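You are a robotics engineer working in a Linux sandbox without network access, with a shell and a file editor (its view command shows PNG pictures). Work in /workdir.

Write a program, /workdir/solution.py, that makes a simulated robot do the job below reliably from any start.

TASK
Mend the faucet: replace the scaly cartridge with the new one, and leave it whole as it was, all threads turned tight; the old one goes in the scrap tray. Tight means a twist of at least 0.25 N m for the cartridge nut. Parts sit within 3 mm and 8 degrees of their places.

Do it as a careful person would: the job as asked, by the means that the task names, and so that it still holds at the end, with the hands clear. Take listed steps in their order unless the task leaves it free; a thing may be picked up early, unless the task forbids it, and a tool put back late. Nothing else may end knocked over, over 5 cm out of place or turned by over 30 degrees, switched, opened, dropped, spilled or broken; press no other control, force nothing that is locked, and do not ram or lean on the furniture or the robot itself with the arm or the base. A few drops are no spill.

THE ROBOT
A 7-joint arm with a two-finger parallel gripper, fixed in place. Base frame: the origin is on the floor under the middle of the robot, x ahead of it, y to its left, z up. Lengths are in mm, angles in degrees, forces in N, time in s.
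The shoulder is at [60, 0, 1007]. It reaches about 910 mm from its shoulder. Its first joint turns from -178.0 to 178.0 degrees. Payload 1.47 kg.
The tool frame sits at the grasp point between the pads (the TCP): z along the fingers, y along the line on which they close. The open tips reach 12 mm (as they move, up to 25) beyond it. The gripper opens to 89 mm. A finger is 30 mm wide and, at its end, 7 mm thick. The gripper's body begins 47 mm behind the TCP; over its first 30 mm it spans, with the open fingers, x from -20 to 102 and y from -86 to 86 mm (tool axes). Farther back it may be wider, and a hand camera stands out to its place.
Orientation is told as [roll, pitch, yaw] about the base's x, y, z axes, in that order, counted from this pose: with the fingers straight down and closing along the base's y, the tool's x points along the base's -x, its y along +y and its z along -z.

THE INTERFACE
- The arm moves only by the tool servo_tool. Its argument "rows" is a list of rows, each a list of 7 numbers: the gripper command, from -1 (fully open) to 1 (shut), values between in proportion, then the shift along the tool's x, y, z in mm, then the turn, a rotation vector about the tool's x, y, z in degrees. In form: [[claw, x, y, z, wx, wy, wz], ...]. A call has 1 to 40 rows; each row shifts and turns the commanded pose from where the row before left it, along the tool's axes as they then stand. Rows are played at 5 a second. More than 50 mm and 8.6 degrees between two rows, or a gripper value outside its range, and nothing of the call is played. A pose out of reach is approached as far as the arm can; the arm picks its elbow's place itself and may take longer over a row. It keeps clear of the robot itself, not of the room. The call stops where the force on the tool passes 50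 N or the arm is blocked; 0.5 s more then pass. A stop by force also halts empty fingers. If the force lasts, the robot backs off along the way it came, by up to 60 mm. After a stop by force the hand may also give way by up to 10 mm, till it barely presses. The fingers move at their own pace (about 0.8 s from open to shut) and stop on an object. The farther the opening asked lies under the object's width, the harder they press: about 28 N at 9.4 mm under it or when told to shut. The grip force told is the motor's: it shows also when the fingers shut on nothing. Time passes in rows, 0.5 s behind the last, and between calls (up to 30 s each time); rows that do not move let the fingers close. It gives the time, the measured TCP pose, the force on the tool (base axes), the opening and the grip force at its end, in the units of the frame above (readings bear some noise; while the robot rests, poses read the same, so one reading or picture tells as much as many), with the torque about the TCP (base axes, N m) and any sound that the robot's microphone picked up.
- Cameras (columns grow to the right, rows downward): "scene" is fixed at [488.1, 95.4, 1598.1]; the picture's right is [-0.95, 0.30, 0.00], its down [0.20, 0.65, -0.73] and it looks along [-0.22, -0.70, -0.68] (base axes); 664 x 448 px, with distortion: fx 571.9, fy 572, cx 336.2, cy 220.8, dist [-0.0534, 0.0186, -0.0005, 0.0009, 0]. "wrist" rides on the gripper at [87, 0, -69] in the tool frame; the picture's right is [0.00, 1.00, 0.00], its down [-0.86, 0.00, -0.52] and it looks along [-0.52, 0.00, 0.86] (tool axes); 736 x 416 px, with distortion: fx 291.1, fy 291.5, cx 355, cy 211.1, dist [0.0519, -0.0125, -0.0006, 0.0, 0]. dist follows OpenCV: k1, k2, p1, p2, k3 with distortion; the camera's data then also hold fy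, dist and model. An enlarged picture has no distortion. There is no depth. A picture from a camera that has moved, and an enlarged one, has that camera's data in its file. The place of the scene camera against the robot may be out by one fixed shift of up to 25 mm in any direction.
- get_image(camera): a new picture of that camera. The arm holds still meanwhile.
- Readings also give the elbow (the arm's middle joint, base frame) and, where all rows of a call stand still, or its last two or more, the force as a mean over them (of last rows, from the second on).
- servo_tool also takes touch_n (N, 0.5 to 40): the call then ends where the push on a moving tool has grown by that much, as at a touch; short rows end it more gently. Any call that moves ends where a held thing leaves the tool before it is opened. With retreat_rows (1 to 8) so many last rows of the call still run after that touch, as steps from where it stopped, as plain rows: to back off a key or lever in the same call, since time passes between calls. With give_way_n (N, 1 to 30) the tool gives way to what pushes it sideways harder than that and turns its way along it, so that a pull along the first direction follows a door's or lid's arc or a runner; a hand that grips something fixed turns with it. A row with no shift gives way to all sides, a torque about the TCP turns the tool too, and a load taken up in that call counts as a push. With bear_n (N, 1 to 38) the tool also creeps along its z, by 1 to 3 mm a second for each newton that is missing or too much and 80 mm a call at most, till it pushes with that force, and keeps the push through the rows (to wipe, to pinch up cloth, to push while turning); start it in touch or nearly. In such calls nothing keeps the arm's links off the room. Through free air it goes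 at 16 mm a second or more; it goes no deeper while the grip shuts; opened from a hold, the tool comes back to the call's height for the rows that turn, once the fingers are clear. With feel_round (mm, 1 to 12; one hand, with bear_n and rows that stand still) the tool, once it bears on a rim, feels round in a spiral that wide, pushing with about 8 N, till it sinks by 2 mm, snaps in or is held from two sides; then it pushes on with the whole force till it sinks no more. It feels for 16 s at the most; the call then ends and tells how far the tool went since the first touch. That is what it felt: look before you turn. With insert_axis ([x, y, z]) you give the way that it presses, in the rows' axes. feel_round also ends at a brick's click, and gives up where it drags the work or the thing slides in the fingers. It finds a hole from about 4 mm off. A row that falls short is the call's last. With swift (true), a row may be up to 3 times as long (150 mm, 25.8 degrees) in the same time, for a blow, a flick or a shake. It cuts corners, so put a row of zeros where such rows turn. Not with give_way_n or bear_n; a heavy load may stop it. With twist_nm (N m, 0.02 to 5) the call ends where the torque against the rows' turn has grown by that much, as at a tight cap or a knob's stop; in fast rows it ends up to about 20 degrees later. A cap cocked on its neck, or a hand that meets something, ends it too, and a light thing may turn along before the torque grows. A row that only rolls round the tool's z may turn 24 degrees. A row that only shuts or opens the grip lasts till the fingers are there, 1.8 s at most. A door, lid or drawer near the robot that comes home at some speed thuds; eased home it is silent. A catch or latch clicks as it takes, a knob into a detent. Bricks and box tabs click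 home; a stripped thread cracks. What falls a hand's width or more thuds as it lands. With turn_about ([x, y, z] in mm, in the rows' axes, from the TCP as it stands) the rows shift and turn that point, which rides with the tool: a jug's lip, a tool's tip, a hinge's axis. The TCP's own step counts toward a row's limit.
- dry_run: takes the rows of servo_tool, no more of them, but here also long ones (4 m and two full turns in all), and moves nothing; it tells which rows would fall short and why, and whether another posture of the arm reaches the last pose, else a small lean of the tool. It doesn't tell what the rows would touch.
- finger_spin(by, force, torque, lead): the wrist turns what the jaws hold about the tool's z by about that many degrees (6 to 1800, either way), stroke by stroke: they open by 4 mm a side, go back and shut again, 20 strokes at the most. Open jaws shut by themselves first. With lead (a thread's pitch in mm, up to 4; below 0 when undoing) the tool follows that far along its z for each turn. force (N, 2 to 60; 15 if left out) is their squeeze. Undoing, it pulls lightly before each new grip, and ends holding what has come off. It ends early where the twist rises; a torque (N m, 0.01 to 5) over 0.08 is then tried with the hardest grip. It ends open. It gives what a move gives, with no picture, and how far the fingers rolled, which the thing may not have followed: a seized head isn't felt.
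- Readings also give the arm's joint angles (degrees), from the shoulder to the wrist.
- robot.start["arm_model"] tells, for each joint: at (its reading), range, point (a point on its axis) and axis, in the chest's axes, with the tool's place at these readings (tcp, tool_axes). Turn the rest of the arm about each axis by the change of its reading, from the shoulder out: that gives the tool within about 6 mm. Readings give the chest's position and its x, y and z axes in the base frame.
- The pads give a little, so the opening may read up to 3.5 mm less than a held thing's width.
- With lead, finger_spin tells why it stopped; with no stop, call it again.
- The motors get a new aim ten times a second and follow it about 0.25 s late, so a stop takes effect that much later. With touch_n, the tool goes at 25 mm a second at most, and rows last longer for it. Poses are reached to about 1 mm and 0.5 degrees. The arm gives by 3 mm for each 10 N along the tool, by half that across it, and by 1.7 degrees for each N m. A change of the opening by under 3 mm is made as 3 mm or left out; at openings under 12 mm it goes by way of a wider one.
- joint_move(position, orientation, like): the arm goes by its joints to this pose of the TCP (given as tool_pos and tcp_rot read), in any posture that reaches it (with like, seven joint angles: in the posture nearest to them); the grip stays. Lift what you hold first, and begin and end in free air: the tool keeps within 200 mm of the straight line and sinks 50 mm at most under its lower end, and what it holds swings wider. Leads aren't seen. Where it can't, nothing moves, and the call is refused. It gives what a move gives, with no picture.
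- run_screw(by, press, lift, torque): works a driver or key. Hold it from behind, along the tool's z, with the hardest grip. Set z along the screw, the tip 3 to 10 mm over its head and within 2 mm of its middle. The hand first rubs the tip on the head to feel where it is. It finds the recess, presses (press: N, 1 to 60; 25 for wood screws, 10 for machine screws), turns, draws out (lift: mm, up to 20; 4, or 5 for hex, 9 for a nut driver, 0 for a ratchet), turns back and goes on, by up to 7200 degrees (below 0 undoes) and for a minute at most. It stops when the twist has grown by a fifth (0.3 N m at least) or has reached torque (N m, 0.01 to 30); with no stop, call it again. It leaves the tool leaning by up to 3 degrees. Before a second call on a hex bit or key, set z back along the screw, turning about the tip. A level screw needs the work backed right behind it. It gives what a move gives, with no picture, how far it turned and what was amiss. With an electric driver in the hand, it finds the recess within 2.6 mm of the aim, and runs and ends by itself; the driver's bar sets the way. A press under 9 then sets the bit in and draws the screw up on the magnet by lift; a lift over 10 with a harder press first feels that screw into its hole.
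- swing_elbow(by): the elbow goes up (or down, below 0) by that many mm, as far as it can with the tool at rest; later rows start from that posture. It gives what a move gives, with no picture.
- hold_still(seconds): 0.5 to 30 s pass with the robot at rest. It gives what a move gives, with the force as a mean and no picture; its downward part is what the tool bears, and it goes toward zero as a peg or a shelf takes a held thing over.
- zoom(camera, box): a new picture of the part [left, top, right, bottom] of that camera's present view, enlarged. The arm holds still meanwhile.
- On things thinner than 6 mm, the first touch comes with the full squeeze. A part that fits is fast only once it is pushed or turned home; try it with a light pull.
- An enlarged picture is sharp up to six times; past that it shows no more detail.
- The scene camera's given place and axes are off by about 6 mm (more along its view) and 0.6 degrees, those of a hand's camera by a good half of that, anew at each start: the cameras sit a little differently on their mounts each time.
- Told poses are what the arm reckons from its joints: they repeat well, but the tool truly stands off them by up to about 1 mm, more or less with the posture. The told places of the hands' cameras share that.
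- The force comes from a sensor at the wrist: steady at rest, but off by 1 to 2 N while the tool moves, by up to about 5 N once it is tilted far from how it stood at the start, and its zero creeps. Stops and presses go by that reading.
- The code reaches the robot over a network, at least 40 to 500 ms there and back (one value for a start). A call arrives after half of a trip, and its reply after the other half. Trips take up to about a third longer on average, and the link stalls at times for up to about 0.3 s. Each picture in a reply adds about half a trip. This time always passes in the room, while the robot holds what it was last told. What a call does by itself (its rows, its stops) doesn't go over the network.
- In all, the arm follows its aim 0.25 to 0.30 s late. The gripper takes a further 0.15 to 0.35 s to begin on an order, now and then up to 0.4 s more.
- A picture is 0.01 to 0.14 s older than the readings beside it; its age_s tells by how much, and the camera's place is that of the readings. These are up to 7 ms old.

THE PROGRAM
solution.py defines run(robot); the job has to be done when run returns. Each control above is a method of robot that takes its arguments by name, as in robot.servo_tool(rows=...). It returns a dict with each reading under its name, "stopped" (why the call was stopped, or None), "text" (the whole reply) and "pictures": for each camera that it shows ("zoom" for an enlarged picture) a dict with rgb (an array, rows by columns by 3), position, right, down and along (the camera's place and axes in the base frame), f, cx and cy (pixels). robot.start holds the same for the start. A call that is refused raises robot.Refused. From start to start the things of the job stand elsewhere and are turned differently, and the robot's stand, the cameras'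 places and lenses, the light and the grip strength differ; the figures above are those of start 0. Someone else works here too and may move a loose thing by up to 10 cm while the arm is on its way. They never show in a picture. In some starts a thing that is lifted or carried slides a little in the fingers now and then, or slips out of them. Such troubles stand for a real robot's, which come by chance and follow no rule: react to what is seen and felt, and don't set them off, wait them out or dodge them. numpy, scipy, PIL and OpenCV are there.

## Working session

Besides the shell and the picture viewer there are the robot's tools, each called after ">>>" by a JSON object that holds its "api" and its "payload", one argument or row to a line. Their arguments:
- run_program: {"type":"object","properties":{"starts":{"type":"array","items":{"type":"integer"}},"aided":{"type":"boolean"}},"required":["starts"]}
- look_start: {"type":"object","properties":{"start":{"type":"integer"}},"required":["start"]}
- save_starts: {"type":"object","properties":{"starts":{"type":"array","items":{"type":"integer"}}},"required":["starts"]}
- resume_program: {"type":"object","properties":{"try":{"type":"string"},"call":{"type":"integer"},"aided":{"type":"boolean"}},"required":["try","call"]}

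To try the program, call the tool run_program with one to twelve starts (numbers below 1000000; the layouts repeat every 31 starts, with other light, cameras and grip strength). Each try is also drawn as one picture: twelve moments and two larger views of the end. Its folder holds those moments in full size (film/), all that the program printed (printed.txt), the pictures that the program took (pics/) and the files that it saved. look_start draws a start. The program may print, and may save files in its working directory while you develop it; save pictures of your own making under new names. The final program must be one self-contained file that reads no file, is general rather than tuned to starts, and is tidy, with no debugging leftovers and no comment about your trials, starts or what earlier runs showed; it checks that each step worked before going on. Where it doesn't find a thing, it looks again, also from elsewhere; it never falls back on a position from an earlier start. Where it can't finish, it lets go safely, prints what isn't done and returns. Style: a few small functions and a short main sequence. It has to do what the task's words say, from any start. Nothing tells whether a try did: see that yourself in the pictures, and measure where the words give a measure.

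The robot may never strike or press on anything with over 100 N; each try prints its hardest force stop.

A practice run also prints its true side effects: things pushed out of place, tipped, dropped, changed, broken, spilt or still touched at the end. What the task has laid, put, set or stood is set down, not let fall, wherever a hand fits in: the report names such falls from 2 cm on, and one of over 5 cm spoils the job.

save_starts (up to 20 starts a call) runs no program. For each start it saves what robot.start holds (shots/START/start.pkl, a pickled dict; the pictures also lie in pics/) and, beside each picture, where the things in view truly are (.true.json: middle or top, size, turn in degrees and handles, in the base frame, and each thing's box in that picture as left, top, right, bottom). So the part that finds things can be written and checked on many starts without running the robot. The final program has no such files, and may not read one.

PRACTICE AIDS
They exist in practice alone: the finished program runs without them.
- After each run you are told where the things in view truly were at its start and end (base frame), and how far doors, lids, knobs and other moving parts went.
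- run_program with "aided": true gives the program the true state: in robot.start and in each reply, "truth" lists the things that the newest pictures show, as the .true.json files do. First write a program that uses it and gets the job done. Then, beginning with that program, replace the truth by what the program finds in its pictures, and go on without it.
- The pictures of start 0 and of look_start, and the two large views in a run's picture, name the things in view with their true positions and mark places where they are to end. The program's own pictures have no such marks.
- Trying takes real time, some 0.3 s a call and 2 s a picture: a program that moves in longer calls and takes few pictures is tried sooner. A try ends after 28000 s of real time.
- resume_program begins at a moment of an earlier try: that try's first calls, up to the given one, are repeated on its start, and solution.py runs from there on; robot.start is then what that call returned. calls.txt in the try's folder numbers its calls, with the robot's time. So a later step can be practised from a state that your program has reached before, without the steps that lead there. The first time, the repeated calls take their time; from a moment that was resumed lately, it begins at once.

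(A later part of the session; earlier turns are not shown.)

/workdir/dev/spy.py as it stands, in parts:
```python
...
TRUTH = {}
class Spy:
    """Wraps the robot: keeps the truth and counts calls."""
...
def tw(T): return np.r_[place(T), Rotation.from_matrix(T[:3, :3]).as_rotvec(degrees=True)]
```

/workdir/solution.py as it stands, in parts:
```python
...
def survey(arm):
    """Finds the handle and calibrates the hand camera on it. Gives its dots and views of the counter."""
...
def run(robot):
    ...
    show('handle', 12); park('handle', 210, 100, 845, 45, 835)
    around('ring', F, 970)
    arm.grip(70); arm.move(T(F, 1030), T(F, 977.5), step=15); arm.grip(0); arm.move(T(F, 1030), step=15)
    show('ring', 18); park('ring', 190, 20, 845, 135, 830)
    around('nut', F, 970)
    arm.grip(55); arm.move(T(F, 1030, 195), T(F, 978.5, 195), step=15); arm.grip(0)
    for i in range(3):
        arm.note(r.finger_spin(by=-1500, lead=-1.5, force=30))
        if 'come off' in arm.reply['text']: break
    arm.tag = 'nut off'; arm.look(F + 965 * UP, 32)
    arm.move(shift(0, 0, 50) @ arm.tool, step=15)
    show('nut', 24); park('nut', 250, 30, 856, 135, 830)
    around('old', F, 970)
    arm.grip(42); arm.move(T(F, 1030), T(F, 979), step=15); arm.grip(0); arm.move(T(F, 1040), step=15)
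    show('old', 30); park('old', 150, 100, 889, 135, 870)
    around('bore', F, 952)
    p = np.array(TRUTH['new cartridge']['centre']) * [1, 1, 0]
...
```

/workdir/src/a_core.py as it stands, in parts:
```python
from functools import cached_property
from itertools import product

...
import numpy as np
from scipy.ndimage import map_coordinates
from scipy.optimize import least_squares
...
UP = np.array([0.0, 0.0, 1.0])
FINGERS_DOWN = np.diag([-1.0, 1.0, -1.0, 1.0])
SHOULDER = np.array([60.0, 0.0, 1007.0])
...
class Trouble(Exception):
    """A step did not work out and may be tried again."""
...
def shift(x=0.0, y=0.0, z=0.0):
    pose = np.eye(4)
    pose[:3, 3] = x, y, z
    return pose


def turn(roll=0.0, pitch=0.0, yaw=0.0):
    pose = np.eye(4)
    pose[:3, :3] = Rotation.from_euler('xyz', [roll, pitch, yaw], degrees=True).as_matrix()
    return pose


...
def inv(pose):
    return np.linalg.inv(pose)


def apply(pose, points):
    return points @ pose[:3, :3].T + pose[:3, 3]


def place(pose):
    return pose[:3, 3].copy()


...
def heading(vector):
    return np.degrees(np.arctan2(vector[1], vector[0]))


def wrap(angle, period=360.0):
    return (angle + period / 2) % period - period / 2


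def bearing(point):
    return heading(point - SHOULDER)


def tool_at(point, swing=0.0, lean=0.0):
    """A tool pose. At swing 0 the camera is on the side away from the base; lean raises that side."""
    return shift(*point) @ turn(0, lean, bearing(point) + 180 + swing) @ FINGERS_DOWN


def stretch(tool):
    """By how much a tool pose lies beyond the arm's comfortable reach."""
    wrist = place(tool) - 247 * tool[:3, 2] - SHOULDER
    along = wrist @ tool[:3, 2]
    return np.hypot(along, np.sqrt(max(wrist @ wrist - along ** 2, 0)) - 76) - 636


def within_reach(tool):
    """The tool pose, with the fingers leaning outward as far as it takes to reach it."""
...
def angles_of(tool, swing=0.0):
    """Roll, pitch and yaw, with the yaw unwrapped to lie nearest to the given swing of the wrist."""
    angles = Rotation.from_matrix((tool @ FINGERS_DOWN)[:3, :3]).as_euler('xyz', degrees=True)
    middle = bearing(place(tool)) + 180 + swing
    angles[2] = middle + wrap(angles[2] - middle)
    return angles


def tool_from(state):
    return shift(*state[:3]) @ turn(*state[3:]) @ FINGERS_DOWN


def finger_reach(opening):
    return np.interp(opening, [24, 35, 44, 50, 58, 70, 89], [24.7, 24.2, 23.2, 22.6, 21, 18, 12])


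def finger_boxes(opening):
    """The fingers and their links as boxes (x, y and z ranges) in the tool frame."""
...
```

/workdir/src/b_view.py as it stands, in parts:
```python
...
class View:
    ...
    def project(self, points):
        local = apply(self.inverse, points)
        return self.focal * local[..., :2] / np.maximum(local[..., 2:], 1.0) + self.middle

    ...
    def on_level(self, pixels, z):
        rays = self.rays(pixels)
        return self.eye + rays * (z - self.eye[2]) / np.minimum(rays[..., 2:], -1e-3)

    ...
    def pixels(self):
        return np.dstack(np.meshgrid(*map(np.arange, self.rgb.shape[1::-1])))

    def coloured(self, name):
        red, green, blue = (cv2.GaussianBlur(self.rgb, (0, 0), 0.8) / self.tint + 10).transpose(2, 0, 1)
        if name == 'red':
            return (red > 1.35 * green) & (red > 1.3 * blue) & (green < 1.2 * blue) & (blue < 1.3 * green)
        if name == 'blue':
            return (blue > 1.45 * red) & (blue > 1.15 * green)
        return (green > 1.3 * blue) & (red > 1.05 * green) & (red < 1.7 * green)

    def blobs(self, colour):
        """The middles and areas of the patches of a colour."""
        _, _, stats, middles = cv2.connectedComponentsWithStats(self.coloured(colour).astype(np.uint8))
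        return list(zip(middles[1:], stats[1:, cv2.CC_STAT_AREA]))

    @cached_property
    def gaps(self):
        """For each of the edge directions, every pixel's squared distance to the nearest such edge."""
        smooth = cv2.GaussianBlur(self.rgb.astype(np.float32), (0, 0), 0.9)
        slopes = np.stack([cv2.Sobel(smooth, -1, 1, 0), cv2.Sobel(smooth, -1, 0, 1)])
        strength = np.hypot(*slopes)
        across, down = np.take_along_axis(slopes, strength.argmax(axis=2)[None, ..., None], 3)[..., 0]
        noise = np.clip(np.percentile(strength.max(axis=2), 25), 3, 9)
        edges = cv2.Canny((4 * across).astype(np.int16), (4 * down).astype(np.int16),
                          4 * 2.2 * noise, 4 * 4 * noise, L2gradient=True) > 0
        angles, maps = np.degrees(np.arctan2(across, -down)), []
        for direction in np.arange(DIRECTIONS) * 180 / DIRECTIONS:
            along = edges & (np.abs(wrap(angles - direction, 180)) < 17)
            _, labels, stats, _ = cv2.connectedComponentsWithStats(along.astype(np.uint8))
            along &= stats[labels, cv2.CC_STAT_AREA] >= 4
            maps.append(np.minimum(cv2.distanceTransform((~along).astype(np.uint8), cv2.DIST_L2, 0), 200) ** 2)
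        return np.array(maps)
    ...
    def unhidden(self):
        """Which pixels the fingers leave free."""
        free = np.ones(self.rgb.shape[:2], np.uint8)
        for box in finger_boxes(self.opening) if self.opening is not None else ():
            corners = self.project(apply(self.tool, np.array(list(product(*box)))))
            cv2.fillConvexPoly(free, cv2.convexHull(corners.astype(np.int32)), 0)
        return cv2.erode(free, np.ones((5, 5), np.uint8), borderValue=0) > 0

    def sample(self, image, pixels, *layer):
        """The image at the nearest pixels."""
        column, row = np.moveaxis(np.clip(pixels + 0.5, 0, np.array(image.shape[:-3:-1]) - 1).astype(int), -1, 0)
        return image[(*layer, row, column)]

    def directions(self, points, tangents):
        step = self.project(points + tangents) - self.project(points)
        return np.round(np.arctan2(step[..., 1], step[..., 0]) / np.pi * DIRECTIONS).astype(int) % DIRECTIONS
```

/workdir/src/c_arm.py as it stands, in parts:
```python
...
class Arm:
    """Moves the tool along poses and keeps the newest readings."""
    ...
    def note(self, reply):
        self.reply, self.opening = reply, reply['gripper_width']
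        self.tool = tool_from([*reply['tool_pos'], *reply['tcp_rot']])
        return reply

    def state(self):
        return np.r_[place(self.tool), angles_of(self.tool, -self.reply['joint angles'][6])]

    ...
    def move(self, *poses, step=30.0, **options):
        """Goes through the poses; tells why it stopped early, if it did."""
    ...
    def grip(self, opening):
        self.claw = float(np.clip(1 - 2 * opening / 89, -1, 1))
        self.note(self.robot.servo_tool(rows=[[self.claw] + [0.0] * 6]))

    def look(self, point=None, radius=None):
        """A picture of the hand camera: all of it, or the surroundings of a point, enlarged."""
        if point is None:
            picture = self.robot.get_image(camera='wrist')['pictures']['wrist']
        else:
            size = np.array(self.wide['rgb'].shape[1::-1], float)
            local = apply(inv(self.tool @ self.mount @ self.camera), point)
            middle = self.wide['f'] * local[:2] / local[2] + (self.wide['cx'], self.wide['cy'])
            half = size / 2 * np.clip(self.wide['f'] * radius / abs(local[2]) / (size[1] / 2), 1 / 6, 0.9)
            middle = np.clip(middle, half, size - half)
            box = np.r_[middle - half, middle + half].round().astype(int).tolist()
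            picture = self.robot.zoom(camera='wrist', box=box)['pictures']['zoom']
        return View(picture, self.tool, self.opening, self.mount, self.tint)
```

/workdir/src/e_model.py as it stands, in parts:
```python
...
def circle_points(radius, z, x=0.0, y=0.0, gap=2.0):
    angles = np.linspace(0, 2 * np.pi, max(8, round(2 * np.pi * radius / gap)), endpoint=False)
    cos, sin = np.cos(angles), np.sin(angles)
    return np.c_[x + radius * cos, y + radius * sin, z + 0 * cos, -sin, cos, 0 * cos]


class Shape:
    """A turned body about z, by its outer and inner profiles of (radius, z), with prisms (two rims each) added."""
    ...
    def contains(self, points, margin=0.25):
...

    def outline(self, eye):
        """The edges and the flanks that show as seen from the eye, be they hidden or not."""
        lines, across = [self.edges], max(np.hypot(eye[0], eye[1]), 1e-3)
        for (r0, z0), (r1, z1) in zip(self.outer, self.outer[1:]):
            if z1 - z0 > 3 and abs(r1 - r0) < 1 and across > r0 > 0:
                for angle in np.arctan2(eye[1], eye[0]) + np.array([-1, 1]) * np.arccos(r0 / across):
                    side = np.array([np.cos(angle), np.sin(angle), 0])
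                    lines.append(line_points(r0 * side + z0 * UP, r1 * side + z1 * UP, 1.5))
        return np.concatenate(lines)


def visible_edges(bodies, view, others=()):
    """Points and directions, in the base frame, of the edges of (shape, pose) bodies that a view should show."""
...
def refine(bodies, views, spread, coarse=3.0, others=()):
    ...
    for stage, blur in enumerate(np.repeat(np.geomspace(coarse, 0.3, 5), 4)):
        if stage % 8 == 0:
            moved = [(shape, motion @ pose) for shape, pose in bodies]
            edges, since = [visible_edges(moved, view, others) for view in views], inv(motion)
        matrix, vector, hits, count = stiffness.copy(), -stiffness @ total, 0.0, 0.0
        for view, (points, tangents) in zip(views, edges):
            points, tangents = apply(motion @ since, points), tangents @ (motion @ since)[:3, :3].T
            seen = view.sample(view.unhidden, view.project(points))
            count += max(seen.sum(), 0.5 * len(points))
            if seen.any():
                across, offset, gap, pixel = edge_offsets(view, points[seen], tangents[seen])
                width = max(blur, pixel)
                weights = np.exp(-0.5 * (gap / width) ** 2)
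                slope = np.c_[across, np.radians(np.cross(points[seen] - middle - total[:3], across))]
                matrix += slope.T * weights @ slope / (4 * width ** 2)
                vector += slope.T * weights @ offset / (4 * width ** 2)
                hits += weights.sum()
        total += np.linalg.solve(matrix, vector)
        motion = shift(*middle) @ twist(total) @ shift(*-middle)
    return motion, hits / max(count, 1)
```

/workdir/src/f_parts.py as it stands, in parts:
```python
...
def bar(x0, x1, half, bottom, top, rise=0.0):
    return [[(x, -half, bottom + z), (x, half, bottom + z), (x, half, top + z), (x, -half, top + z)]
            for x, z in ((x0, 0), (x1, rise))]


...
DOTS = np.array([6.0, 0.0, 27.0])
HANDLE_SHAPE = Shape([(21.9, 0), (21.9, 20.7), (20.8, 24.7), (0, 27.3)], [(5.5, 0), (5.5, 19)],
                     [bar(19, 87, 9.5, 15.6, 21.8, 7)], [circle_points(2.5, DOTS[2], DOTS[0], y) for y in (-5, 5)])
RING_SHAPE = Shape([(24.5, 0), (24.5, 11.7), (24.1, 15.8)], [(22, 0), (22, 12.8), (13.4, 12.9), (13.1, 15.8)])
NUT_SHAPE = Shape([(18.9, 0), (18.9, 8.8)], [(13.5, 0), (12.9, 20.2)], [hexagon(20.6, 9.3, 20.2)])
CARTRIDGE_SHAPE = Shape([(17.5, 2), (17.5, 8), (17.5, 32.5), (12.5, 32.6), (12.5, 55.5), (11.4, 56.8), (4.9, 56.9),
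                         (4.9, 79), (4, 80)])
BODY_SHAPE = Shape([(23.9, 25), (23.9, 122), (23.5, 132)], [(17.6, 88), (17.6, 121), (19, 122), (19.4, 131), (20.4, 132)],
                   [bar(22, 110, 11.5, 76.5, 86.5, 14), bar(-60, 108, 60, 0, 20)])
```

View /tmp/m1.png

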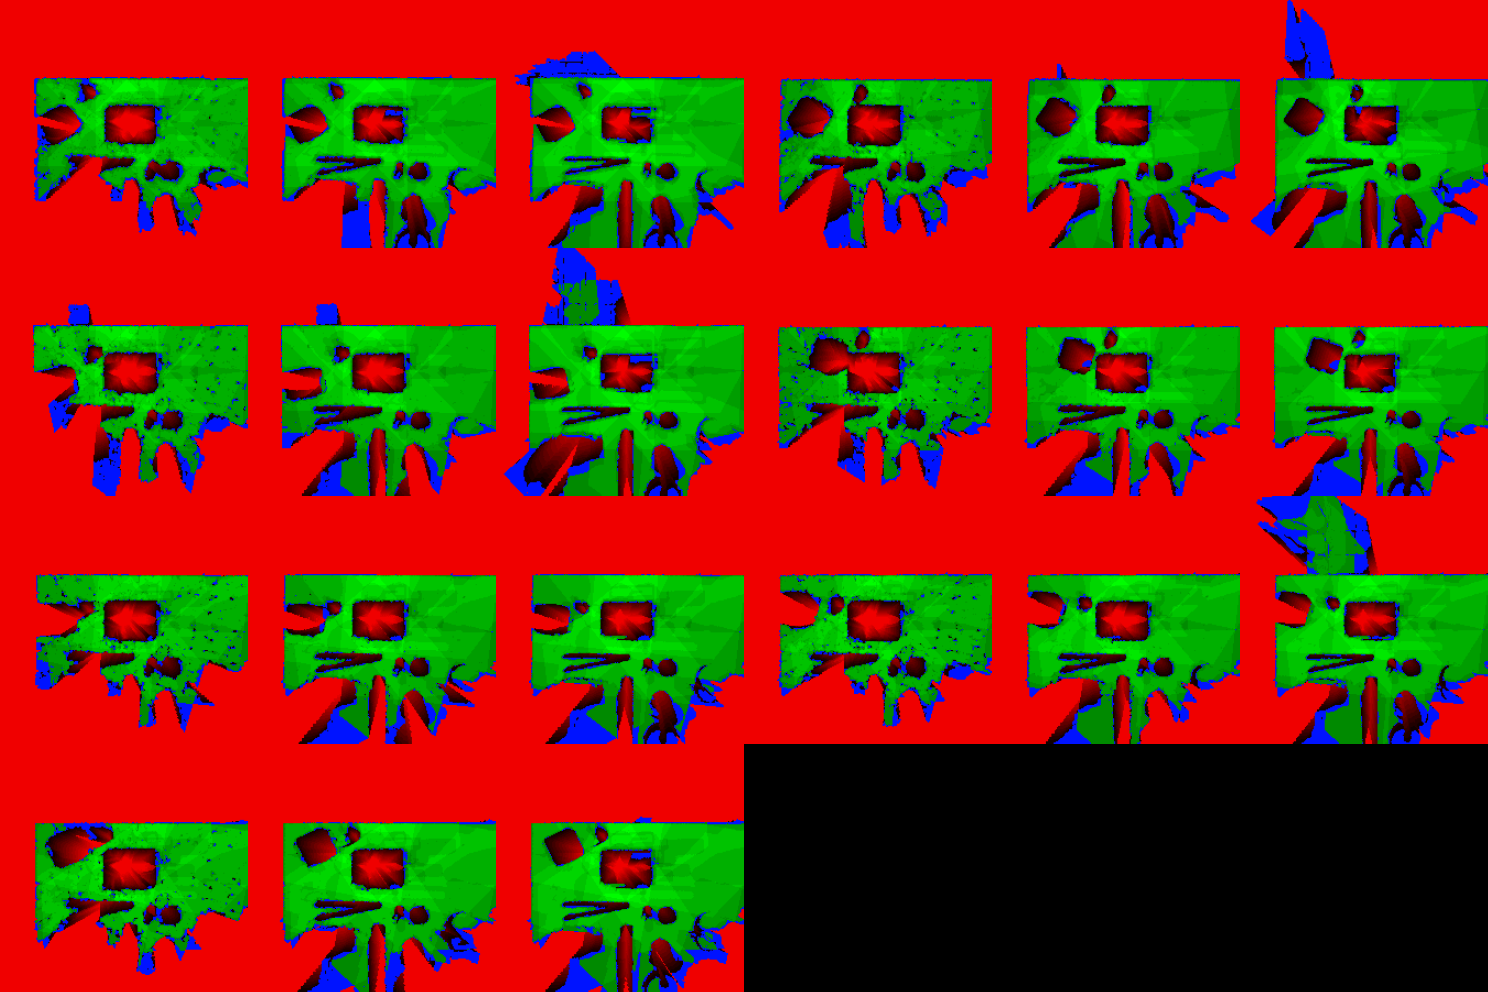

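```bash
cd /workdir; python - <<'EOF'
s=open('src/a_core.py').read()
s=s.replace("from functools import cached_property\n","from functools import cached_property, lru_cache\n")
s=s.replace('''def bearing(point):''','''def slant(pose):
    """The angle between a pose's z and straight up."""
    return np.degrees(np.arccos(np.clip(pose[2, 2], -1, 1)))


def raised(pose, height):
    return shift(z=height) @ pose


def lattice(*ranges):
    return np.array(list(product(*ranges)), float)


def bearing(point):''')
s=s.replace('''def tool_from(state):''','''def swing_of(tool):
    return angles_of(tool)[2] - bearing(place(tool)) - 180


def tool_from(state):''')
s+='''@lru_cache(maxsize=None)
def hand_points(opening):
    """Points all over the fingers, the palm, the camera and the wrist, in the tool frame."""
    boxes = finger_boxes(opening) + [
        ((-26, 26), (-52, 52), (-85, -47)), ((-38, 38), (-52, 52), (-225, -85)), ((-58, -30), (-28, 28), (-122, -84)),
        ((76, 104), (-14, 14), (-100, -66)), ((38, 110), (-14, 14), (-130, -88)), ((-85, 85), (-85, 85), (-300, -225))]
    return np.concatenate([lattice(*(np.linspace(*span, int(np.clip(np.ptp(span) / 6 + 2, 2, 8))) for span in box))
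                           for box in boxes])


'''
open('src/a_core.py','w').write(s)
s=open('src/b_view.py').read()
s=s.replace("np.array(list(product(*box)))","lattice(*box)")
open('src/b_view.py','w').write(s)
s=open('src/e_model.py').read()
s=s.replace('''    def outline(self''','''    @cached_property
    def filling(self):
        """Points in the body, close enough together to cover the cells of the counter's map."""
        low, high = self.edges[:, :3].min(axis=0), self.edges[:, :3].max(axis=0)
        points = np.mgrid[tuple(slice(a, b, 1.9) for a, b in zip(low, high))].reshape(3, -1).T
        return np.r_[points[self.contains(points, 0)], self.edges[:, :3]]

    def outline(self''')
s=s.replace("count += max(seen.sum(), 0.5 * len(points))","count += max(seen.sum(), 0.5 * len(points), 80)").replace("return motion, hits / max(count, 1)","return motion, hits / count")
s+='''def scan(part, view, attitudes, points, others):
    """Tries a part in all attitudes at all points. Gives its likeliest poses, refined, with their fits; best first."""
    scale = view.scale(points.mean(axis=0))
    near = np.exp(-view.gaps / (2 * (3 * scale) ** 2))
    near -= 0.8 * np.array([cv2.blur(layer, (int(30 * scale) + 1,) * 2) for layer in near])
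    near *= view.unhidden
    colour = view.coloured(part.colour) if part.colour else None
    tiles = np.unique((points[:, :2] - points[:, :2].min(axis=0)) // 130, axis=0, return_inverse=True)[1].ravel()
    tried = []
    for attitude, tile in product(attitudes, np.unique(tiles)):
        spots = points[tiles == tile]
        pose, moves = shift(*spots.mean(axis=0)) @ attitude, (spots - spots.mean(axis=0))[:, None]
        edges, tangents = visible_edges([(part.shape, pose)], view)
        edges, tangents = edges[::len(edges) // 70 + 1], tangents[::len(edges) // 70 + 1]
        scores = view.sample(near, view.project(edges + moves), view.directions(edges, tangents)).mean(axis=1)
        if part.colour:
            scores += 0.3 * view.sample(colour, view.project(apply(pose, part.coloured) + moves)).mean(axis=1)
        tried.append((scores.max(), shift(*moves[scores.argmax(), 0]) @ pose))
    tried.sort(key=lambda entry: -entry[0])
    return sorted((settle(part, pose, view, others) for _, pose in tried[:14]), key=lambda entry: -entry[0])


def settle(part, pose, view, others):
    """How well a part fits a view near a pose, and where exactly."""
    motion, fit = refine([(part.shape, pose)], [view], (5, 5, 4, 10, 10, 15), others=others)
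    pose = motion @ pose
    if part.colour and not view.sample(view.coloured(part.colour), view.project(apply(pose, part.coloured))).any():
        fit *= 0.8
    return fit, pose


'''
open('src/e_model.py','w').write(s)
s=open('src/b_view.py').read()
a=s.index("    def coloured"); b=s.index("    def blobs")
s=s[:a]+'''    @cached_property
    def colours(self):
        """Which pixels have which colour, once the camera's cast is taken out."""
        red, green, blue = (cv2.GaussianBlur(self.rgb, (0, 0), 0.8) / self.tint + 10).transpose(2, 0, 1)
        return {'red': (red > 1.35 * green) & (red > 1.3 * blue) & (green < 1.2 * blue) & (blue < 1.3 * green),
                'blue': (blue > 1.45 * red) & (blue > 1.15 * green),
                'brass': (green > 1.3 * blue) & (red > 1.05 * green) & (red < 1.7 * green)}

'''+s[b:]
s=s.replace("self.coloured(colour)","self.colours[colour]")
open('src/b_view.py','w').write(s)
s=open('src/e_model.py').read()
s=s.replace("    colour = view.coloured(part.colour) if part.colour else None\n","")
s=s.replace("""        if part.colour:
            scores += 0.3 * view.sample(colour, view.project(apply(pose, part.coloured) + moves)).mean(axis=1)
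""","""        for colour, marks in part.colours.items():
            scores += 0.2 * view.sample(view.colours[colour], view.project(apply(pose, marks) + moves)).mean(axis=1)
""")
s=s.replace("""    if part.colour and not view.sample(view.coloured(part.colour), view.project(apply(pose, part.coloured))).any():
        fit *= 0.8
    return fit, pose
""","""    return fit, pose
""")
open('src/e_model.py','w').write(s)
EOF
cat >> src/f_parts.py <<'EOF'
TRAY_SHAPE = Shape([(0, 0), (0, 1)], prisms=[bar(-50, 50, 45, 0, 4), bar(-50, -46, 45, 0, 22), bar(46, 50, 45, 0, 22),
                                             *(np.add(bar(-50, 50, 2, 0, 22), (0, y, 0)) for y in (-43, 43))])
SLAB_TOP, RIM, THREAD_START = 20.0, 132.0, 130.0


class Part:
    """A loose thing and its last known pose.

    seat: its height on the faucet; width and zone: what the pads close on, and between which heights;
    period: the turn about its axis after which it looks the same (0 if round); rests: rolls in which it can lie.
    """

    def __init__(self, name, shape, seat=0.0, width=0.0, zone=(0, 0), period=0, rests=(0,), **colours):
        self.name, self.shape, self.seat, self.width, self.zone = name, shape, seat, width, zone
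        self.period, self.rests, self.pose = period, rests, None
        self.colours = {colour: circle_points(*ring, gap=12)[:, :3] for colour, ring in colours.items()}

    @property
    def body(self):
        return self.shape, self.pose

    @property
    def middle(self):
        return apply(self.pose, self.shape.middle)

    def corners(self, pose=None):
        return apply(self.pose if pose is None else pose, self.shape.edges[:, :3])

    def lying_attitudes(self):
        """The ways in which it can rest on a level surface, with its middle over the origin."""
        for roll in self.rests:
            rest = turn(roll) @ shift(*-self.shape.middle)
            rest = raised(rest, -self.corners(rest)[:, 2].min())
            for yaw in range(0, 360 if roll % 180 else self.period or 1, 15):
                yield turn(yaw=yaw) @ rest

    def crooked_attitudes(self):
        """Attitudes near its last one, about its middle."""
        last = shift(*-self.middle) @ self.pose
        tilts = [np.eye(4)] + [turn(yaw=way) @ turn(tilt) @ turn(yaw=-way)
                               for tilt in (14, 28, 44) for way in range(0, 360, 45)]
        spins = range(0, self.period or 1, 15)
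        return [tilt @ last @ turn(yaw=spin) for tilt, spin in product(tilts, spins)
                if spin < 60 and self.period < 360 or spin == 0 or tilt is tilts[0]]


def make_parts():
    return (Part('the handle', HANDLE_SHAPE, 149.5, 43.7, (2, 21), 360, (0, 180, 90, -90)),
            Part('the cover ring', RING_SHAPE, 132, 48.8, (2, 15), 0, (0, 180, 90)),
            Part('the cartridge nut', NUT_SHAPE, 122.5, 35.7, (10, 20), 60, (0, 180, 95), brass=(16, 12)),
            Part('the old cartridge', CARTRIDGE_SHAPE, 90.4, 24.8, (34, 55), 0, (0, 90), brass=(2, 72)),
            Part('the new cartridge', CARTRIDGE_SHAPE, 90.4, 24.8, (34, 55), 0, (0, 90), brass=(2, 72), blue=(14, 20)))


EOF
cat > src/g_counter.py <<'EOF'
# ---------------------------------------------------------------- the counter

def plain_counter(view, faucet):
    """The pixels of bare counter: smooth, colourless and joined to the faucet's surroundings."""
    colours = np.log(cv2.GaussianBlur(view.rgb, (0, 0), 1.3) / view.tint + 15).astype(np.float32)
    slope = np.hypot(cv2.Sobel(colours, -1, 1, 0), cv2.Sobel(colours, -1, 0, 1)).max(axis=2)
    plain = (slope < 0.17) & (np.ptp(colours, axis=2) < 0.25) & view.unhidden
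    plain = cv2.morphologyEx(plain.astype(np.uint8), cv2.MORPH_OPEN, np.ones((7, 7), np.uint8))
    count, labels = cv2.connectedComponents(plain, connectivity=4)
    around = view.sample(labels, view.project(apply(faucet, circle_points(125, 0, 24)[:, :3])))
    return ((np.bincount(around, minlength=count) >= 12) & (np.arange(count) > 0))[labels]


def disc(radius):
    return cv2.getStructuringElement(cv2.MORPH_ELLIPSE, (2 * round(radius / Counter.CELL) + 1,) * 2)


class Counter:
    """A map of the counter around the faucet: how far its edge is, and how high other things stand on it."""

    CELL, SIZE = 3.0, 340

    def __init__(self, views, faucet):
        self.level = faucet[2, 3]
        self.corner = place(faucet) - np.array([1, 1, 0]) * self.CELL * self.SIZE / 2
        self.points = self.corner + self.CELL * np.mgrid[:self.SIZE, :self.SIZE, :1].transpose(1, 2, 3, 0)[:, :, 0]
        masks = [plain_counter(view, faucet) for view in views]

        def votes(height):
            return sum(view.sample(mask, view.project(self.points + height * UP)).astype(int)
                       for view, mask in zip(views, masks))

        sure = cv2.morphologyEx((votes(0) >= 3).astype(np.uint8), cv2.MORPH_OPEN, disc(9))
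        if not sure.any():
            raise Trouble('the counter was not made out')
        outline = cv2.fillConvexPoly(np.zeros_like(sure), cv2.convexHull(cv2.findNonZero(sure)), 1)
        self.edge = cv2.distanceTransform(outline, cv2.DIST_L2, 5) * self.CELL
        solid = cv2.morphologyEx((votes(0) < 2).astype(np.uint8), cv2.MORPH_OPEN, disc(5)) > 0
        solid &= self.edge > 12
        self.clutter = np.full(solid.shape, self.level, np.float32)
        for height in range(15, 130, 15):
            self.clutter[solid] = self.level + height
            solid &= votes(height) == 0

    def cells(self, points):
        cells = np.clip((points[..., :2] - self.corner[:2]) / self.CELL + 0.5, 0, self.SIZE - 1).astype(int)
        return cells[..., 0], cells[..., 1]

    def relief(self, bodies, margin=0, clutter=True):
        """The height of everything over each cell, with all things grown sideways by a margin."""
        relief = self.clutter.copy() if clutter else np.full_like(self.clutter, self.level)
        for shape, pose in bodies:
            points = apply(pose, shape.filling)
            np.maximum.at(relief, self.cells(points), points[:, 2].astype(np.float32))
        return cv2.dilate(relief, disc(margin))

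    def forget(self, body, margin):
        """Takes a known thing out of the clutter."""
        self.clutter[self.relief([body], margin, clutter=False) > self.level + 1] = self.level

    def room(self, relief):
        """Each cell's distance to the nearest thing."""
        return cv2.distanceTransform((relief < self.level + 3).astype(np.uint8), cv2.DIST_L2, 5) * self.CELL

    def lift(self, relief, points):
        """How far points have to rise to be clear of a relief."""
        return (relief[self.cells(points)] - points[..., 2]).max(axis=-1)


EOF
cat > src/h_job.py <<'EOF'
# ---------------------------------------------------------------- knowing where things are

GOOD_FIT, FAIR_FIT = 0.62, 0.5
MOST_SWING, LEANS = 140, (-35, 65)


class Bench:
    """What is known of the faucet, its parts and the tray, and the looking that keeps it up to date."""

    def __init__(self, arm):
        self.arm, self.held, self.grasp = arm, None, None
        self.parts = self.handle, self.ring, self.nut, self.old, self.new = make_parts()
        self.faucet, self.tray = Part('the faucet', BODY_SHAPE, period=360), Part('the scrap tray', TRAY_SHAPE)

    def set_up(self):
        dots, views = survey(self.arm)
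        facing = turn(yaw=heading(dots[1] - dots[0]) - 90)
        self.faucet.pose = shift(*dots.mean(axis=0)) @ facing @ shift(*-DOTS) @ shift(z=-self.handle.seat)
        for part in (self.handle, self.ring, self.nut, self.old):
            part.pose = self.seat(part)
        motion, _ = refine([self.faucet.body, self.ring.body], views, (2, 2, 1, 0.01, 0.01, 5), 4, [self.handle.body])
        self.move_faucet(motion)
        self.handle_turn = heading((inv(self.faucet.pose) @ facing)[:3, 0])
        self.nut.pose = self.nut.pose @ turn(yaw=30)
        self.counter = Counter(views, self.faucet.pose)
        self.counter.forget(self.faucet.body, 30)
        self.find_tray(views)
        self.counter.forget(self.tray.body, 45)
        self.search(self.new)
        self.counter.forget(self.new.body, 30)

    def seat(self, part):
        return self.faucet.pose @ shift(z=part.seat)

    def on_faucet(self, part):
        x, y, z = apply(inv(self.faucet.pose), part.middle)
        return np.hypot(x, y) < 35 and z > 100

    def mounted(self):
        return [part for part in self.parts if part.pose is not None and part is not self.held and self.on_faucet(part)]

    def bodies(self, *without):
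        things = (self.faucet, self.tray, *self.parts)
        return [thing.body for thing in things if thing.pose is not None and thing not in (self.held, *without)]

    def move_faucet(self, motion):
        for thing in (*self.mounted(), self.faucet):
            thing.pose = motion @ thing.pose

    def measure_faucet(self, view, loose=None):
        """Corrects the place of the faucet, which stands free and may be nudged."""
        bodies = [thing.body for thing in (self.faucet, *self.mounted()) if thing is not loose]
        motion, fit = refine(bodies, [view], (3, 3, 0.5, 0.01, 0.01, 3), others=[loose.body] if loose else ())
        if fit > 0.4:
            self.move_faucet(motion)
        return fit > 0.4

    def ground(self, around, radius, gap):
        """Points on the counter or the slab around a place."""
        steps = np.arange(-radius, radius + 1, gap)
        points = around * (1, 1, 0) + lattice(steps, steps, [self.counter.level])
        x, y, _ = apply(inv(self.faucet.pose), points).T
        points[(np.abs(x - 24) < 84) & (np.abs(y) < 60), 2] += SLAB_TOP
        return points[(self.counter.edge[self.counter.cells(points)] > 0) & (np.hypot(x, y) > 30)]

    def measure(self, part, view):
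        """Corrects a part's pose from a close view; tells whether it is there."""
        others = self.bodies(part)
        fits = [settle(part, part.pose, view, others)]
        if fits[0][0] < GOOD_FIT:
            steps = np.arange(-12, 13, 4)
            fits += scan(part, view, part.crooked_attitudes(), part.middle + lattice(steps, steps, steps), others)
            spots = self.ground(part.middle, 24, 4)
            if part is not self.held and not self.on_faucet(part) and len(spots):
                fits += scan(part, view, part.lying_attitudes(), spots, others)
        fit, pose = max(fits, key=lambda entry: entry[0])
        if fit > FAIR_FIT and not self.is_other(part, pose):
            part.pose = pose
            return True
        return False

    def is_other(self, part, pose):
        """Whether a pose found for a part is really that of another one."""
        middle = apply(pose, part.shape.middle)
        return any(other is not part and other.pose is not None and not self.on_faucet(other)
                   and np.linalg.norm(other.middle - middle) < 15 for other in self.parts)

    def lookouts(self, around):
        """Takes the hand to places from which the counter around a point is seen, and gives a view from each."""
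        toward = turn(yaw=bearing(around))[:3, :3]
        for ahead, aside, swing in ((-30, 0, 0), (0, 0, 100), (0, 0, -100), (-30, 220, 0), (-30, -220, 0),
                                    (130, 0, 0), (100, 200, 30), (100, -200, -30), (-60, 420, 0), (-60, -420, 0)):
            point = (around + toward @ (ahead, aside, 0)) * (1, 1, 0) + (self.counter.level + 230) * UP
            try:
                self.travel(within_reach(tool_at(point, swing, 20)))
            except Trouble:
                continue
            yield self.arm.look()

    def search(self, part):
        """Looks for a part all around its last known place."""
        last = part.middle if part.pose is not None else place(self.faucet.pose)
        self.arm.grip(89)
        part.pose = None
        for view in self.lookouts(last):
            if not self.measure_faucet(view):
                self.refind_faucet(view)
            spots = self.ground(place(self.arm.tool), 330, 6)
            spots = spots[view.sample(view.unhidden, view.project(spots))]
            guesses = [pose for _, pose in scan(part, view, part.lying_attitudes(), spots, self.bodies())]
            guesses = [pose for k, pose in enumerate(guesses) if not self.is_other(part, pose)
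                       and all(np.linalg.norm(place(pose) - place(better)) > 25 for better in guesses[:k])][:3]
            if np.linalg.norm((last - place(self.faucet.pose))[:2]) < 90:
                guesses.insert(1, raised(self.seat(part), 10))
            for part.pose in guesses:
                if self.measure(part, self.arm.look(part.middle, 55)):
                    return
            part.pose = None
        raise Trouble(f'{part.name} was not found')

    def refind_faucet(self, view):
        steps = np.arange(-110, 111, 6)
        attitudes = [shift(*-place(self.faucet.pose)) @ self.faucet.pose @ turn(yaw=yaw) for yaw in range(-24, 25, 6)]
        fit, pose = scan(self.faucet, view, attitudes, place(self.faucet.pose) + lattice(steps, steps, [0]), ())[0]
        if fit > FAIR_FIT:
            self.move_faucet(shift(*pose[:2, 3], self.counter.level) @ turn(yaw=heading(pose[:3, 0]))
                             @ inv(self.faucet.pose))

    def see_tray(self, view):
        """Finds the tray in a view as a red patch of its size on the counter."""
        _, labels, stats, _ = cv2.connectedComponentsWithStats(view.colours['red'].astype(np.uint8))
        for label in np.flatnonzero(stats[1:, cv2.CC_STAT_AREA] > 600) + 1:
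            points = view.on_level(view.pixels()[labels == label], self.counter.level + 15)
            middle, sides, angle = cv2.minAreaRect(points[:, :2].astype(np.float32))
            if 80 < min(sides) and max(sides) < 122 and self.counter.edge[self.counter.cells(np.array(middle))] > 15:
                self.tray.pose = shift(*middle, self.counter.level) @ turn(yaw=angle + 90 * (sides[1] > sides[0]))
                return True
        return False

    def find_tray(self, views=()):
        last = place(self.faucet.pose if self.tray.pose is None else self.tray.pose)
        if not any(map(self.see_tray, views)) and not any(map(self.see_tray, self.lookouts(last))):
            raise Trouble('the scrap tray was not found')

    # ------------------------------------------------------------ getting about

    def load_points(self):
        """The hand and what it holds, in the tool frame."""
        hand = hand_points(round(self.arm.opening))
        return np.r_[hand, self.held.corners(self.grasp)] if self.held else hand

    def route(self, corners, relief):
        """Poses from corner to corner that pass over everything. With a load they keep as low as that allows."""
        states = [self.arm.state()] + [np.r_[place(pose), angles_of(pose)] for pose in corners]
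        states = np.concatenate([np.linspace(a, b, int(max(np.linalg.norm(b[:2] - a[:2]) / 20, abs(b - a)[3:].max() / 8)) + 2)
                                 [k > 0:] for k, (a, b) in enumerate(zip(states, states[1:]))])
        poses, points = np.array([tool_from(state) for state in states]), self.load_points()
        clear = states[:, 2] + 14 + self.counter.lift(relief, points @ poses[:, :3, :3].transpose(0, 2, 1) + states[:, None, :3])
        if self.held:
            poses[:, 2, 3] = maximum_filter1d(clear, 3)
        else:
            poses[:, 2, 3] = np.maximum(states[:, 2], max(clear.max(), min(states[[0, -1], 2].max(), self.counter.level + 130)))
        return poses

    def danger(self, poses, room):
        """How much harm it would do along a route if the load fell: more when high up, near the edge or near clutter."""
        points = poses[:, :3, 3]
        rows = np.maximum(np.linalg.norm(np.diff(points, axis=0), axis=1) / 30, 0.7)
        cells = self.counter.cells(points[1:])
        fall = points[1:, 2] - self.counter.level - 20
        harm = np.exp(-self.counter.edge[cells] / 60) + 0.3 * np.exp(-room[cells] / 40) + 0.02
        return (rows * fall * harm).sum()

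    def travel(self, goal):
        """Goes to a pose over all that is in the way, and comes down on it from above."""
        relief, start = self.counter.relief(self.bodies(), 20), self.arm.tool
        routes = [self.route([goal], relief)]
        if self.held and np.linalg.norm(place(goal) - place(start)) > 90:
            for way, radius, attitude in product(range(0, 360, 30), (115, 175), (start, goal)):
                point = apply(self.faucet.pose @ turn(yaw=way), np.array([radius, 0, 0]))
                corner = shift(*point - place(attitude)) @ attitude
                if abs(swing_of(corner)) < MOST_SWING + 15:
                    routes.append(self.route([corner, goal], relief))
            room = self.counter.room(self.counter.clutter)
            routes = [min(routes, key=lambda poses: self.danger(poses, room) + 50 * max(0, *map(stretch, poses)))]
        poses = routes[0]
        poses[0, 2, 3], poses[-1, 2, 3] = max(poses[0, 2, 3], start[2, 3]), max(poses[-1, 2, 3], goal[2, 3])
        steps = [poses[0]]
        for before, pose in zip(poses, poses[1:]):
            rise = pose[2, 3] - before[2, 3]
            steps += [raised(before, rise), pose] if rise > 20 else [raised(pose, -rise), pose] if rise < -20 else [pose]
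        self.go(*map(within_reach, steps), goal)

    def go(self, *poses, **options):
        """A move that has to arrive, or end at a touch if one is asked for. Tells whether it was a touch."""
        stopped = self.arm.move(*poses, **options)
        if self.held:
            self.held.pose = self.arm.tool @ self.grasp
            if stopped and 'left the tool' in stopped:
                self.arm.wait(1.5)
            if self.arm.opening < 0.6 * self.held.width:
                lost, self.held = self.held, None
                raise Trouble(f'{lost.name} slipped out of the fingers')
        if stopped and 'left the tool' in stopped and not self.held:
            return self.go(poses[-1], **options)
        if stopped and ('touch_n' not in options or 'left the tool' in stopped or 'reach' in stopped):
            raise Trouble(f'a move was stopped: {stopped}')
        return bool(stopped)


EOF
cat > src/i_hands.py <<'EOF'
# ---------------------------------------------------------------- handling the parts

def lean_for(grasp):
    """The tool's lean at which a part that is held like this stands upright."""
    return (np.degrees(np.arctan2(grasp[0, 2], -grasp[2, 2])) + 110) % 360 - 110


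def grips(part):
    """Tool poses in which the pads would close on a part."""
    axis, reach, (low, high) = part.pose[:3, 2], finger_reach(part.width), part.zone
    for lean in (0, -20, 20, -35, 35):
        if abs(axis[2]) > 0.77:
            end = shift(z=low) if axis[2] > 0 else shift(z=high) @ turn(180)
            for yaw in range(0, 360, {0: 15, 60: 60, 360: 180}[part.period]):
                yield part.pose @ end @ turn(0, lean, yaw) @ FINGERS_DOWN @ shift(np.clip(lean / 3, -10, 10), 0, -reach)
        else:
            middle = apply(part.pose, (low + high) / 2 * UP)
            for yaw, side in ((0, 1), (180, -1)):
                yield shift(*middle) @ turn(0, lean, heading(axis) + yaw) @ FINGERS_DOWN @ shift(7 * side, 0, 9 - reach)


class Fitter(Bench):
    """The steps of the job."""

    def plan_grip(self, part):
        """The best tool pose to grip a part in, and whether it is good enough."""
        opening = round(part.width + 16)
        hand = hand_points(opening) + (0, 0, finger_reach(part.width) - finger_reach(opening))
        tight, wide = (self.counter.relief(self.bodies(part), margin) for margin in (0, 12))
        plans = []
        for tool in grips(part):
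            lift = max(0, self.counter.lift(tight, apply(tool, hand)) + 2)
            tool = raised(tool, lift)
            points, lean = apply(tool, hand), lean_for(inv(tool) @ part.pose)
            faults = (max(0, lift - np.ptp(part.zone) + 6) + max(0, stretch(tool))
                      + max(0, abs(swing_of(tool)) - MOST_SWING)
                      + 20 * part.shape.contains(apply(inv(part.pose), points)).any())
            cost = (lift + 0.3 * min(self.counter.lift(wide, points), 40) + 0.6 * abs(lean)
                    + 3 * abs(lean - np.clip(lean, *LEANS)) + 0.1 * max(0, stretch(raised(tool, 60)))
                    + 0.03 * abs(swing_of(tool) - swing_of(self.arm.tool)) + 0.03 * abs(swing_of(tool)))
            if part is self.handle:
                cost -= 4 * tool[:3, 0] @ part.pose[:3, 0]
            plans.append((100 * faults + cost, faults == 0, tool))
        _, good, tool = min(plans, key=lambda plan: plan[0])
        return tool, good

    def hover(self, part, tool):
        """A tool pose raised till the fingertips are over a part."""
        tips = apply(tool, hand_points(round(part.width + 16)))[:, 2].min()
        return within_reach(raised(tool, max(0, part.corners()[:, 2].max() + 18 - tips)))

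    def find(self, part):
        """Takes a close look at a part from where it would be gripped, and searches for it if it has gone."""
        for _ in range(3):
            if part.pose is None:
                self.search(part)
            self.travel(self.hover(part, self.plan_grip(part)[0]))
            self.arm.grip(min(89, part.width + 30))
            view = self.arm.look(part.middle, 25 + 0.35 * part.shape.height)
            if self.on_faucet(part):
                self.measure_faucet(view, part)
            if self.measure(part, view):
                return
            self.search(part)
        raise Trouble(f'{part.name} could not be made out from close by')

    def reach_for(self, part, above=0.0):
        """Puts the open fingers around a part that has just been found."""
        tool, good = self.plan_grip(part)
        if not good:
            raise Trouble(f'there is no room to grip {part.name}')
        tool, hover = raised(tool, above), self.hover(part, tool)
        self.arm.grip(part.width + 16)
        if np.linalg.norm(hover - self.arm.tool) > 10 or abs(swing_of(hover) - swing_of(self.arm.tool)) > 20:
            self.travel(hover)
        self.go(hover, raised(tool, hover[2, 3] - tool[2, 3]))
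        if self.go(tool, step=5, touch_n=8) and self.arm.tool[2, 3] > tool[2, 3] + 3:
            raise Trouble(f'the fingers met something on the way to {part.name}')

    def take(self, part):
        """Grips a part, unscrews it if need be, and lifts it clear."""
        self.reach_for(part)
        self.arm.grip(0)
        if not -4 < self.arm.opening - part.width < 12:
            raise Trouble(f'the fingers missed {part.name}')
        self.grasp = inv(self.arm.tool) @ part.pose
        if part is self.nut and self.on_faucet(part) and self.height_of(part) < THREAD_START - 1:
            self.unscrew()
        self.held = part
        relief = self.counter.relief(self.bodies(), 3)
        way = self.faucet.pose[:3, 2] if not self.on_faucet(part) else part.pose[:3, 2]
        lift = self.counter.lift(relief, part.corners(self.arm.tool @ self.grasp))
        if self.on_faucet(part):
            lift = self.faucet_top() - part.corners(self.arm.tool @ self.grasp)[:, 2].min()
        self.go(within_reach(shift(*way * (max(lift, 0) + 10)) @ self.arm.tool), step=15)

    def height_of(self, part):
        return part.pose[2, 3] - self.faucet.pose[2, 3]

    def faucet_top(self):
        return max(thing.corners()[:, 2].max() for thing in (self.faucet, *self.mounted()))

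    def unscrew(self):
        for _ in range(4):
            if 'come off' in self.arm.spin(by=-1500, lead=-1.5):
                self.arm.grip(0)
                return
        raise Trouble('the cartridge nut did not come off')

    def check_grasp(self):
        """Measures how the held part sits in the fingers, as it may have slid; gives the view."""
        part = self.held
        view = self.arm.look(part.middle - 8 * UP, 30 + 0.25 * part.shape.height)
        if self.measure(part, view):
            self.grasp = inv(self.arm.tool) @ part.pose
        return view

    def lower(self, tool):
        """Comes down to a pose till the load rests; tells how far above the pose that was."""
        self.go(raised(tool, -5), step=3, touch_n=4)
        return self.arm.tool[2, 3] - tool[2, 3]

    def let_go(self):
        """Opens the fingers and draws them up clear of whatever was between them."""
        part, self.held = self.held, None
        self.arm.grip(min(89, max(self.arm.opening, 25) + 14))
        self.go(within_reach(raised(self.arm.tool, 35)) if part is None else self.hover(part, self.arm.tool), step=15)

    def standing(self, point, swing):
        """The tool pose that sets the held part down at a point, as upright as the hand can bring it."""
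        tool = tool_at(point, swing, np.clip(lean_for(self.grasp), *LEANS))
        pose = tool @ self.grasp
        offset = point - apply(pose, self.held.shape.middle)
        lowest = min(self.held.corners(pose)[:, 2].min(), apply(tool, self.load_points())[:, 2].min())
        return shift(*offset[:2], point[2] - lowest) @ tool

    def free_spot(self):
        """The tool pose for setting the held part down with room around it, away from the edge and near at hand."""
        counter, load = self.counter, self.load_points()
        room, wide = counter.room(counter.relief(self.bodies())), counter.relief(self.bodies(), 20)

        def crowding(points):
            cells = counter.cells(points)
            return 150 * np.exp(-room[cells] / 20) + 150 * np.exp(-counter.edge[cells] / 45)

        spots = counter.points[::5, ::5].reshape(-1, 3)
        far = np.maximum(0, np.hypot(*(spots - SHOULDER)[:, :2].T) - 665)
        costs = 3 * far + 0.08 * (np.linalg.norm(spots - place(self.faucet.pose), axis=1)
                                  + np.linalg.norm((spots - self.held.middle)[:, :2], axis=1))
        plans = []
        for k, swing in product(np.argsort(costs + 2 * crowding(spots))[:25], range(-120, 121, 30)):
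            tool = self.standing(spots[k], swing)
            faults = max(0, counter.lift(wide, apply(tool, load))) + max(0, stretch(raised(tool, 20)))
            cost = crowding(self.held.corners(tool @ self.grasp)).max() + 0.05 * abs(swing - swing_of(self.arm.tool))
            plans.append((costs[k] + cost + 10 * faults, tool))
        return min(plans, key=lambda plan: plan[0])[1]

    def set_aside(self):
        """Sets the held part down on a free spot of the counter, upright if possible."""
        self.check_grasp()
        tool = self.free_spot()
        self.travel(raised(tool, 22))
        self.check_grasp()
        tool = self.standing(self.held.middle * (1, 1, 0) + self.counter.level * UP, swing_of(tool))
        self.go(raised(tool, 10), step=10)
        self.lower(tool)
        self.let_go()

    def discard(self):
        """Sets the held part down in the tray."""
        self.check_grasp()
        for _ in range(3):
            spot, relief = place(self.tray.pose) + 4 * UP, self.counter.relief(self.bodies(self.tray), 15)
            tool = min((within_reach(raised(self.standing(spot, swing), 40)) for swing in range(-120, 121, 30)),
                       key=lambda tool: max(0, self.counter.lift(relief, apply(tool, self.load_points())) + 40)
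                       + 0.05 * abs(swing_of(tool) - swing_of(self.arm.tool)))
            foot = apply(tool @ self.grasp, self.held.shape.middle / 2)
            tool = within_reach(shift(*(spot - foot)[:2]) @ tool)
            self.travel(tool)
            if not self.see_tray(self.arm.look()):
                self.set_aside()
                return self.find_tray()
            if np.linalg.norm(place(self.tray.pose)[:2] - spot[:2]) < 14:
                break
        self.lower(raised(tool, spot[2] - self.held.corners(tool @ self.grasp)[:, 2].min() - 5))
        self.let_go()

    def seating(self, part):
        """The tool pose that holds a part on its seat, with the wrist turned as little as may be."""
        seat = raised(self.seat(part), THREAD_START - part.seat if part is self.nut else 0)
        if part is self.handle:
            return seat @ turn(yaw=self.handle_turn) @ inv(self.grasp)
        relief, load = self.counter.relief([self.faucet.body], 10), hand_points(0)
        tools = [seat @ turn(yaw=heading((inv(seat) @ part.pose)[:3, 0]) + yaw) @ inv(self.grasp) for yaw in range(0, 360, 15)]
        return min(tools, key=lambda tool: abs(swing_of(tool) - swing_of(self.arm.tool))
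                   + 5 * max(0, abs(swing_of(tool)) - 100) + 20 * max(0, stretch(raised(tool, 60))))

    def mount(self):
        """Brings the held part onto its seat, or sets it aside if it sits too crooked in the fingers for that."""
        part = self.held
        self.check_grasp()
        for attempt in range(4):
            tool = self.seating(part)
            clear = self.faucet_top() + 8 - (tool @ self.grasp)[2, 3]
            relief = self.counter.relief([thing.body for thing in (self.faucet, *self.mounted())])
            short = max(0, self.counter.lift(relief, apply(tool, hand_points(round(part.width + 6)))) + 1.5)
            if abs(lean_for(self.grasp)) > 25 or short > 16 or stretch(raised(tool, clear)) > 8:
                break
            if attempt == 0:
                self.travel(raised(tool, clear))
            else:
                self.go(raised(tool, clear), step=10)
            self.measure_faucet(self.check_grasp(), part)
            error = place(inv(self.seat(part)) @ part.pose)
            if np.hypot(*error[:2]) > 3 or slant(part.pose) > 4:
                continue
            tool = self.seating(part)
            self.go(raised(tool, clear - 3), step=5)
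            if self.lower(raised(tool, short + 5 if short > 3 else 0)) < 7:
                return self.let_go()
            self.go(raised(self.arm.tool, tool[2, 3] + clear - self.arm.tool[2, 3]), step=10)
        self.set_aside()

    # ------------------------------------------------------------ steps with their checks

    def is_off(self, part):
        return not self.on_faucet(part)

    def in_tray(self, part):
        x, y, z = apply(inv(self.tray.pose), part.middle)
        return abs(x) < 42 and abs(y) < 38 and z < 55

    def is_seated(self, part):
        offset = inv(self.seat(part)) @ part.pose
        highest = THREAD_START - part.seat + 2.5 if part is self.nut else 2.5
        turned = abs(wrap(heading(offset[:3, 0]) - self.handle_turn)) if part is self.handle else 0
        return np.hypot(*offset[:2, 3]) < 2.5 and -3 < offset[2, 3] < highest and slant(offset) < 5 and turned < 4

    def transfer(self, part, deliver, done):
        """Takes a part and delivers it, again and again till it is seen to be where it belongs."""
        trouble = 'it does not stay in its place'
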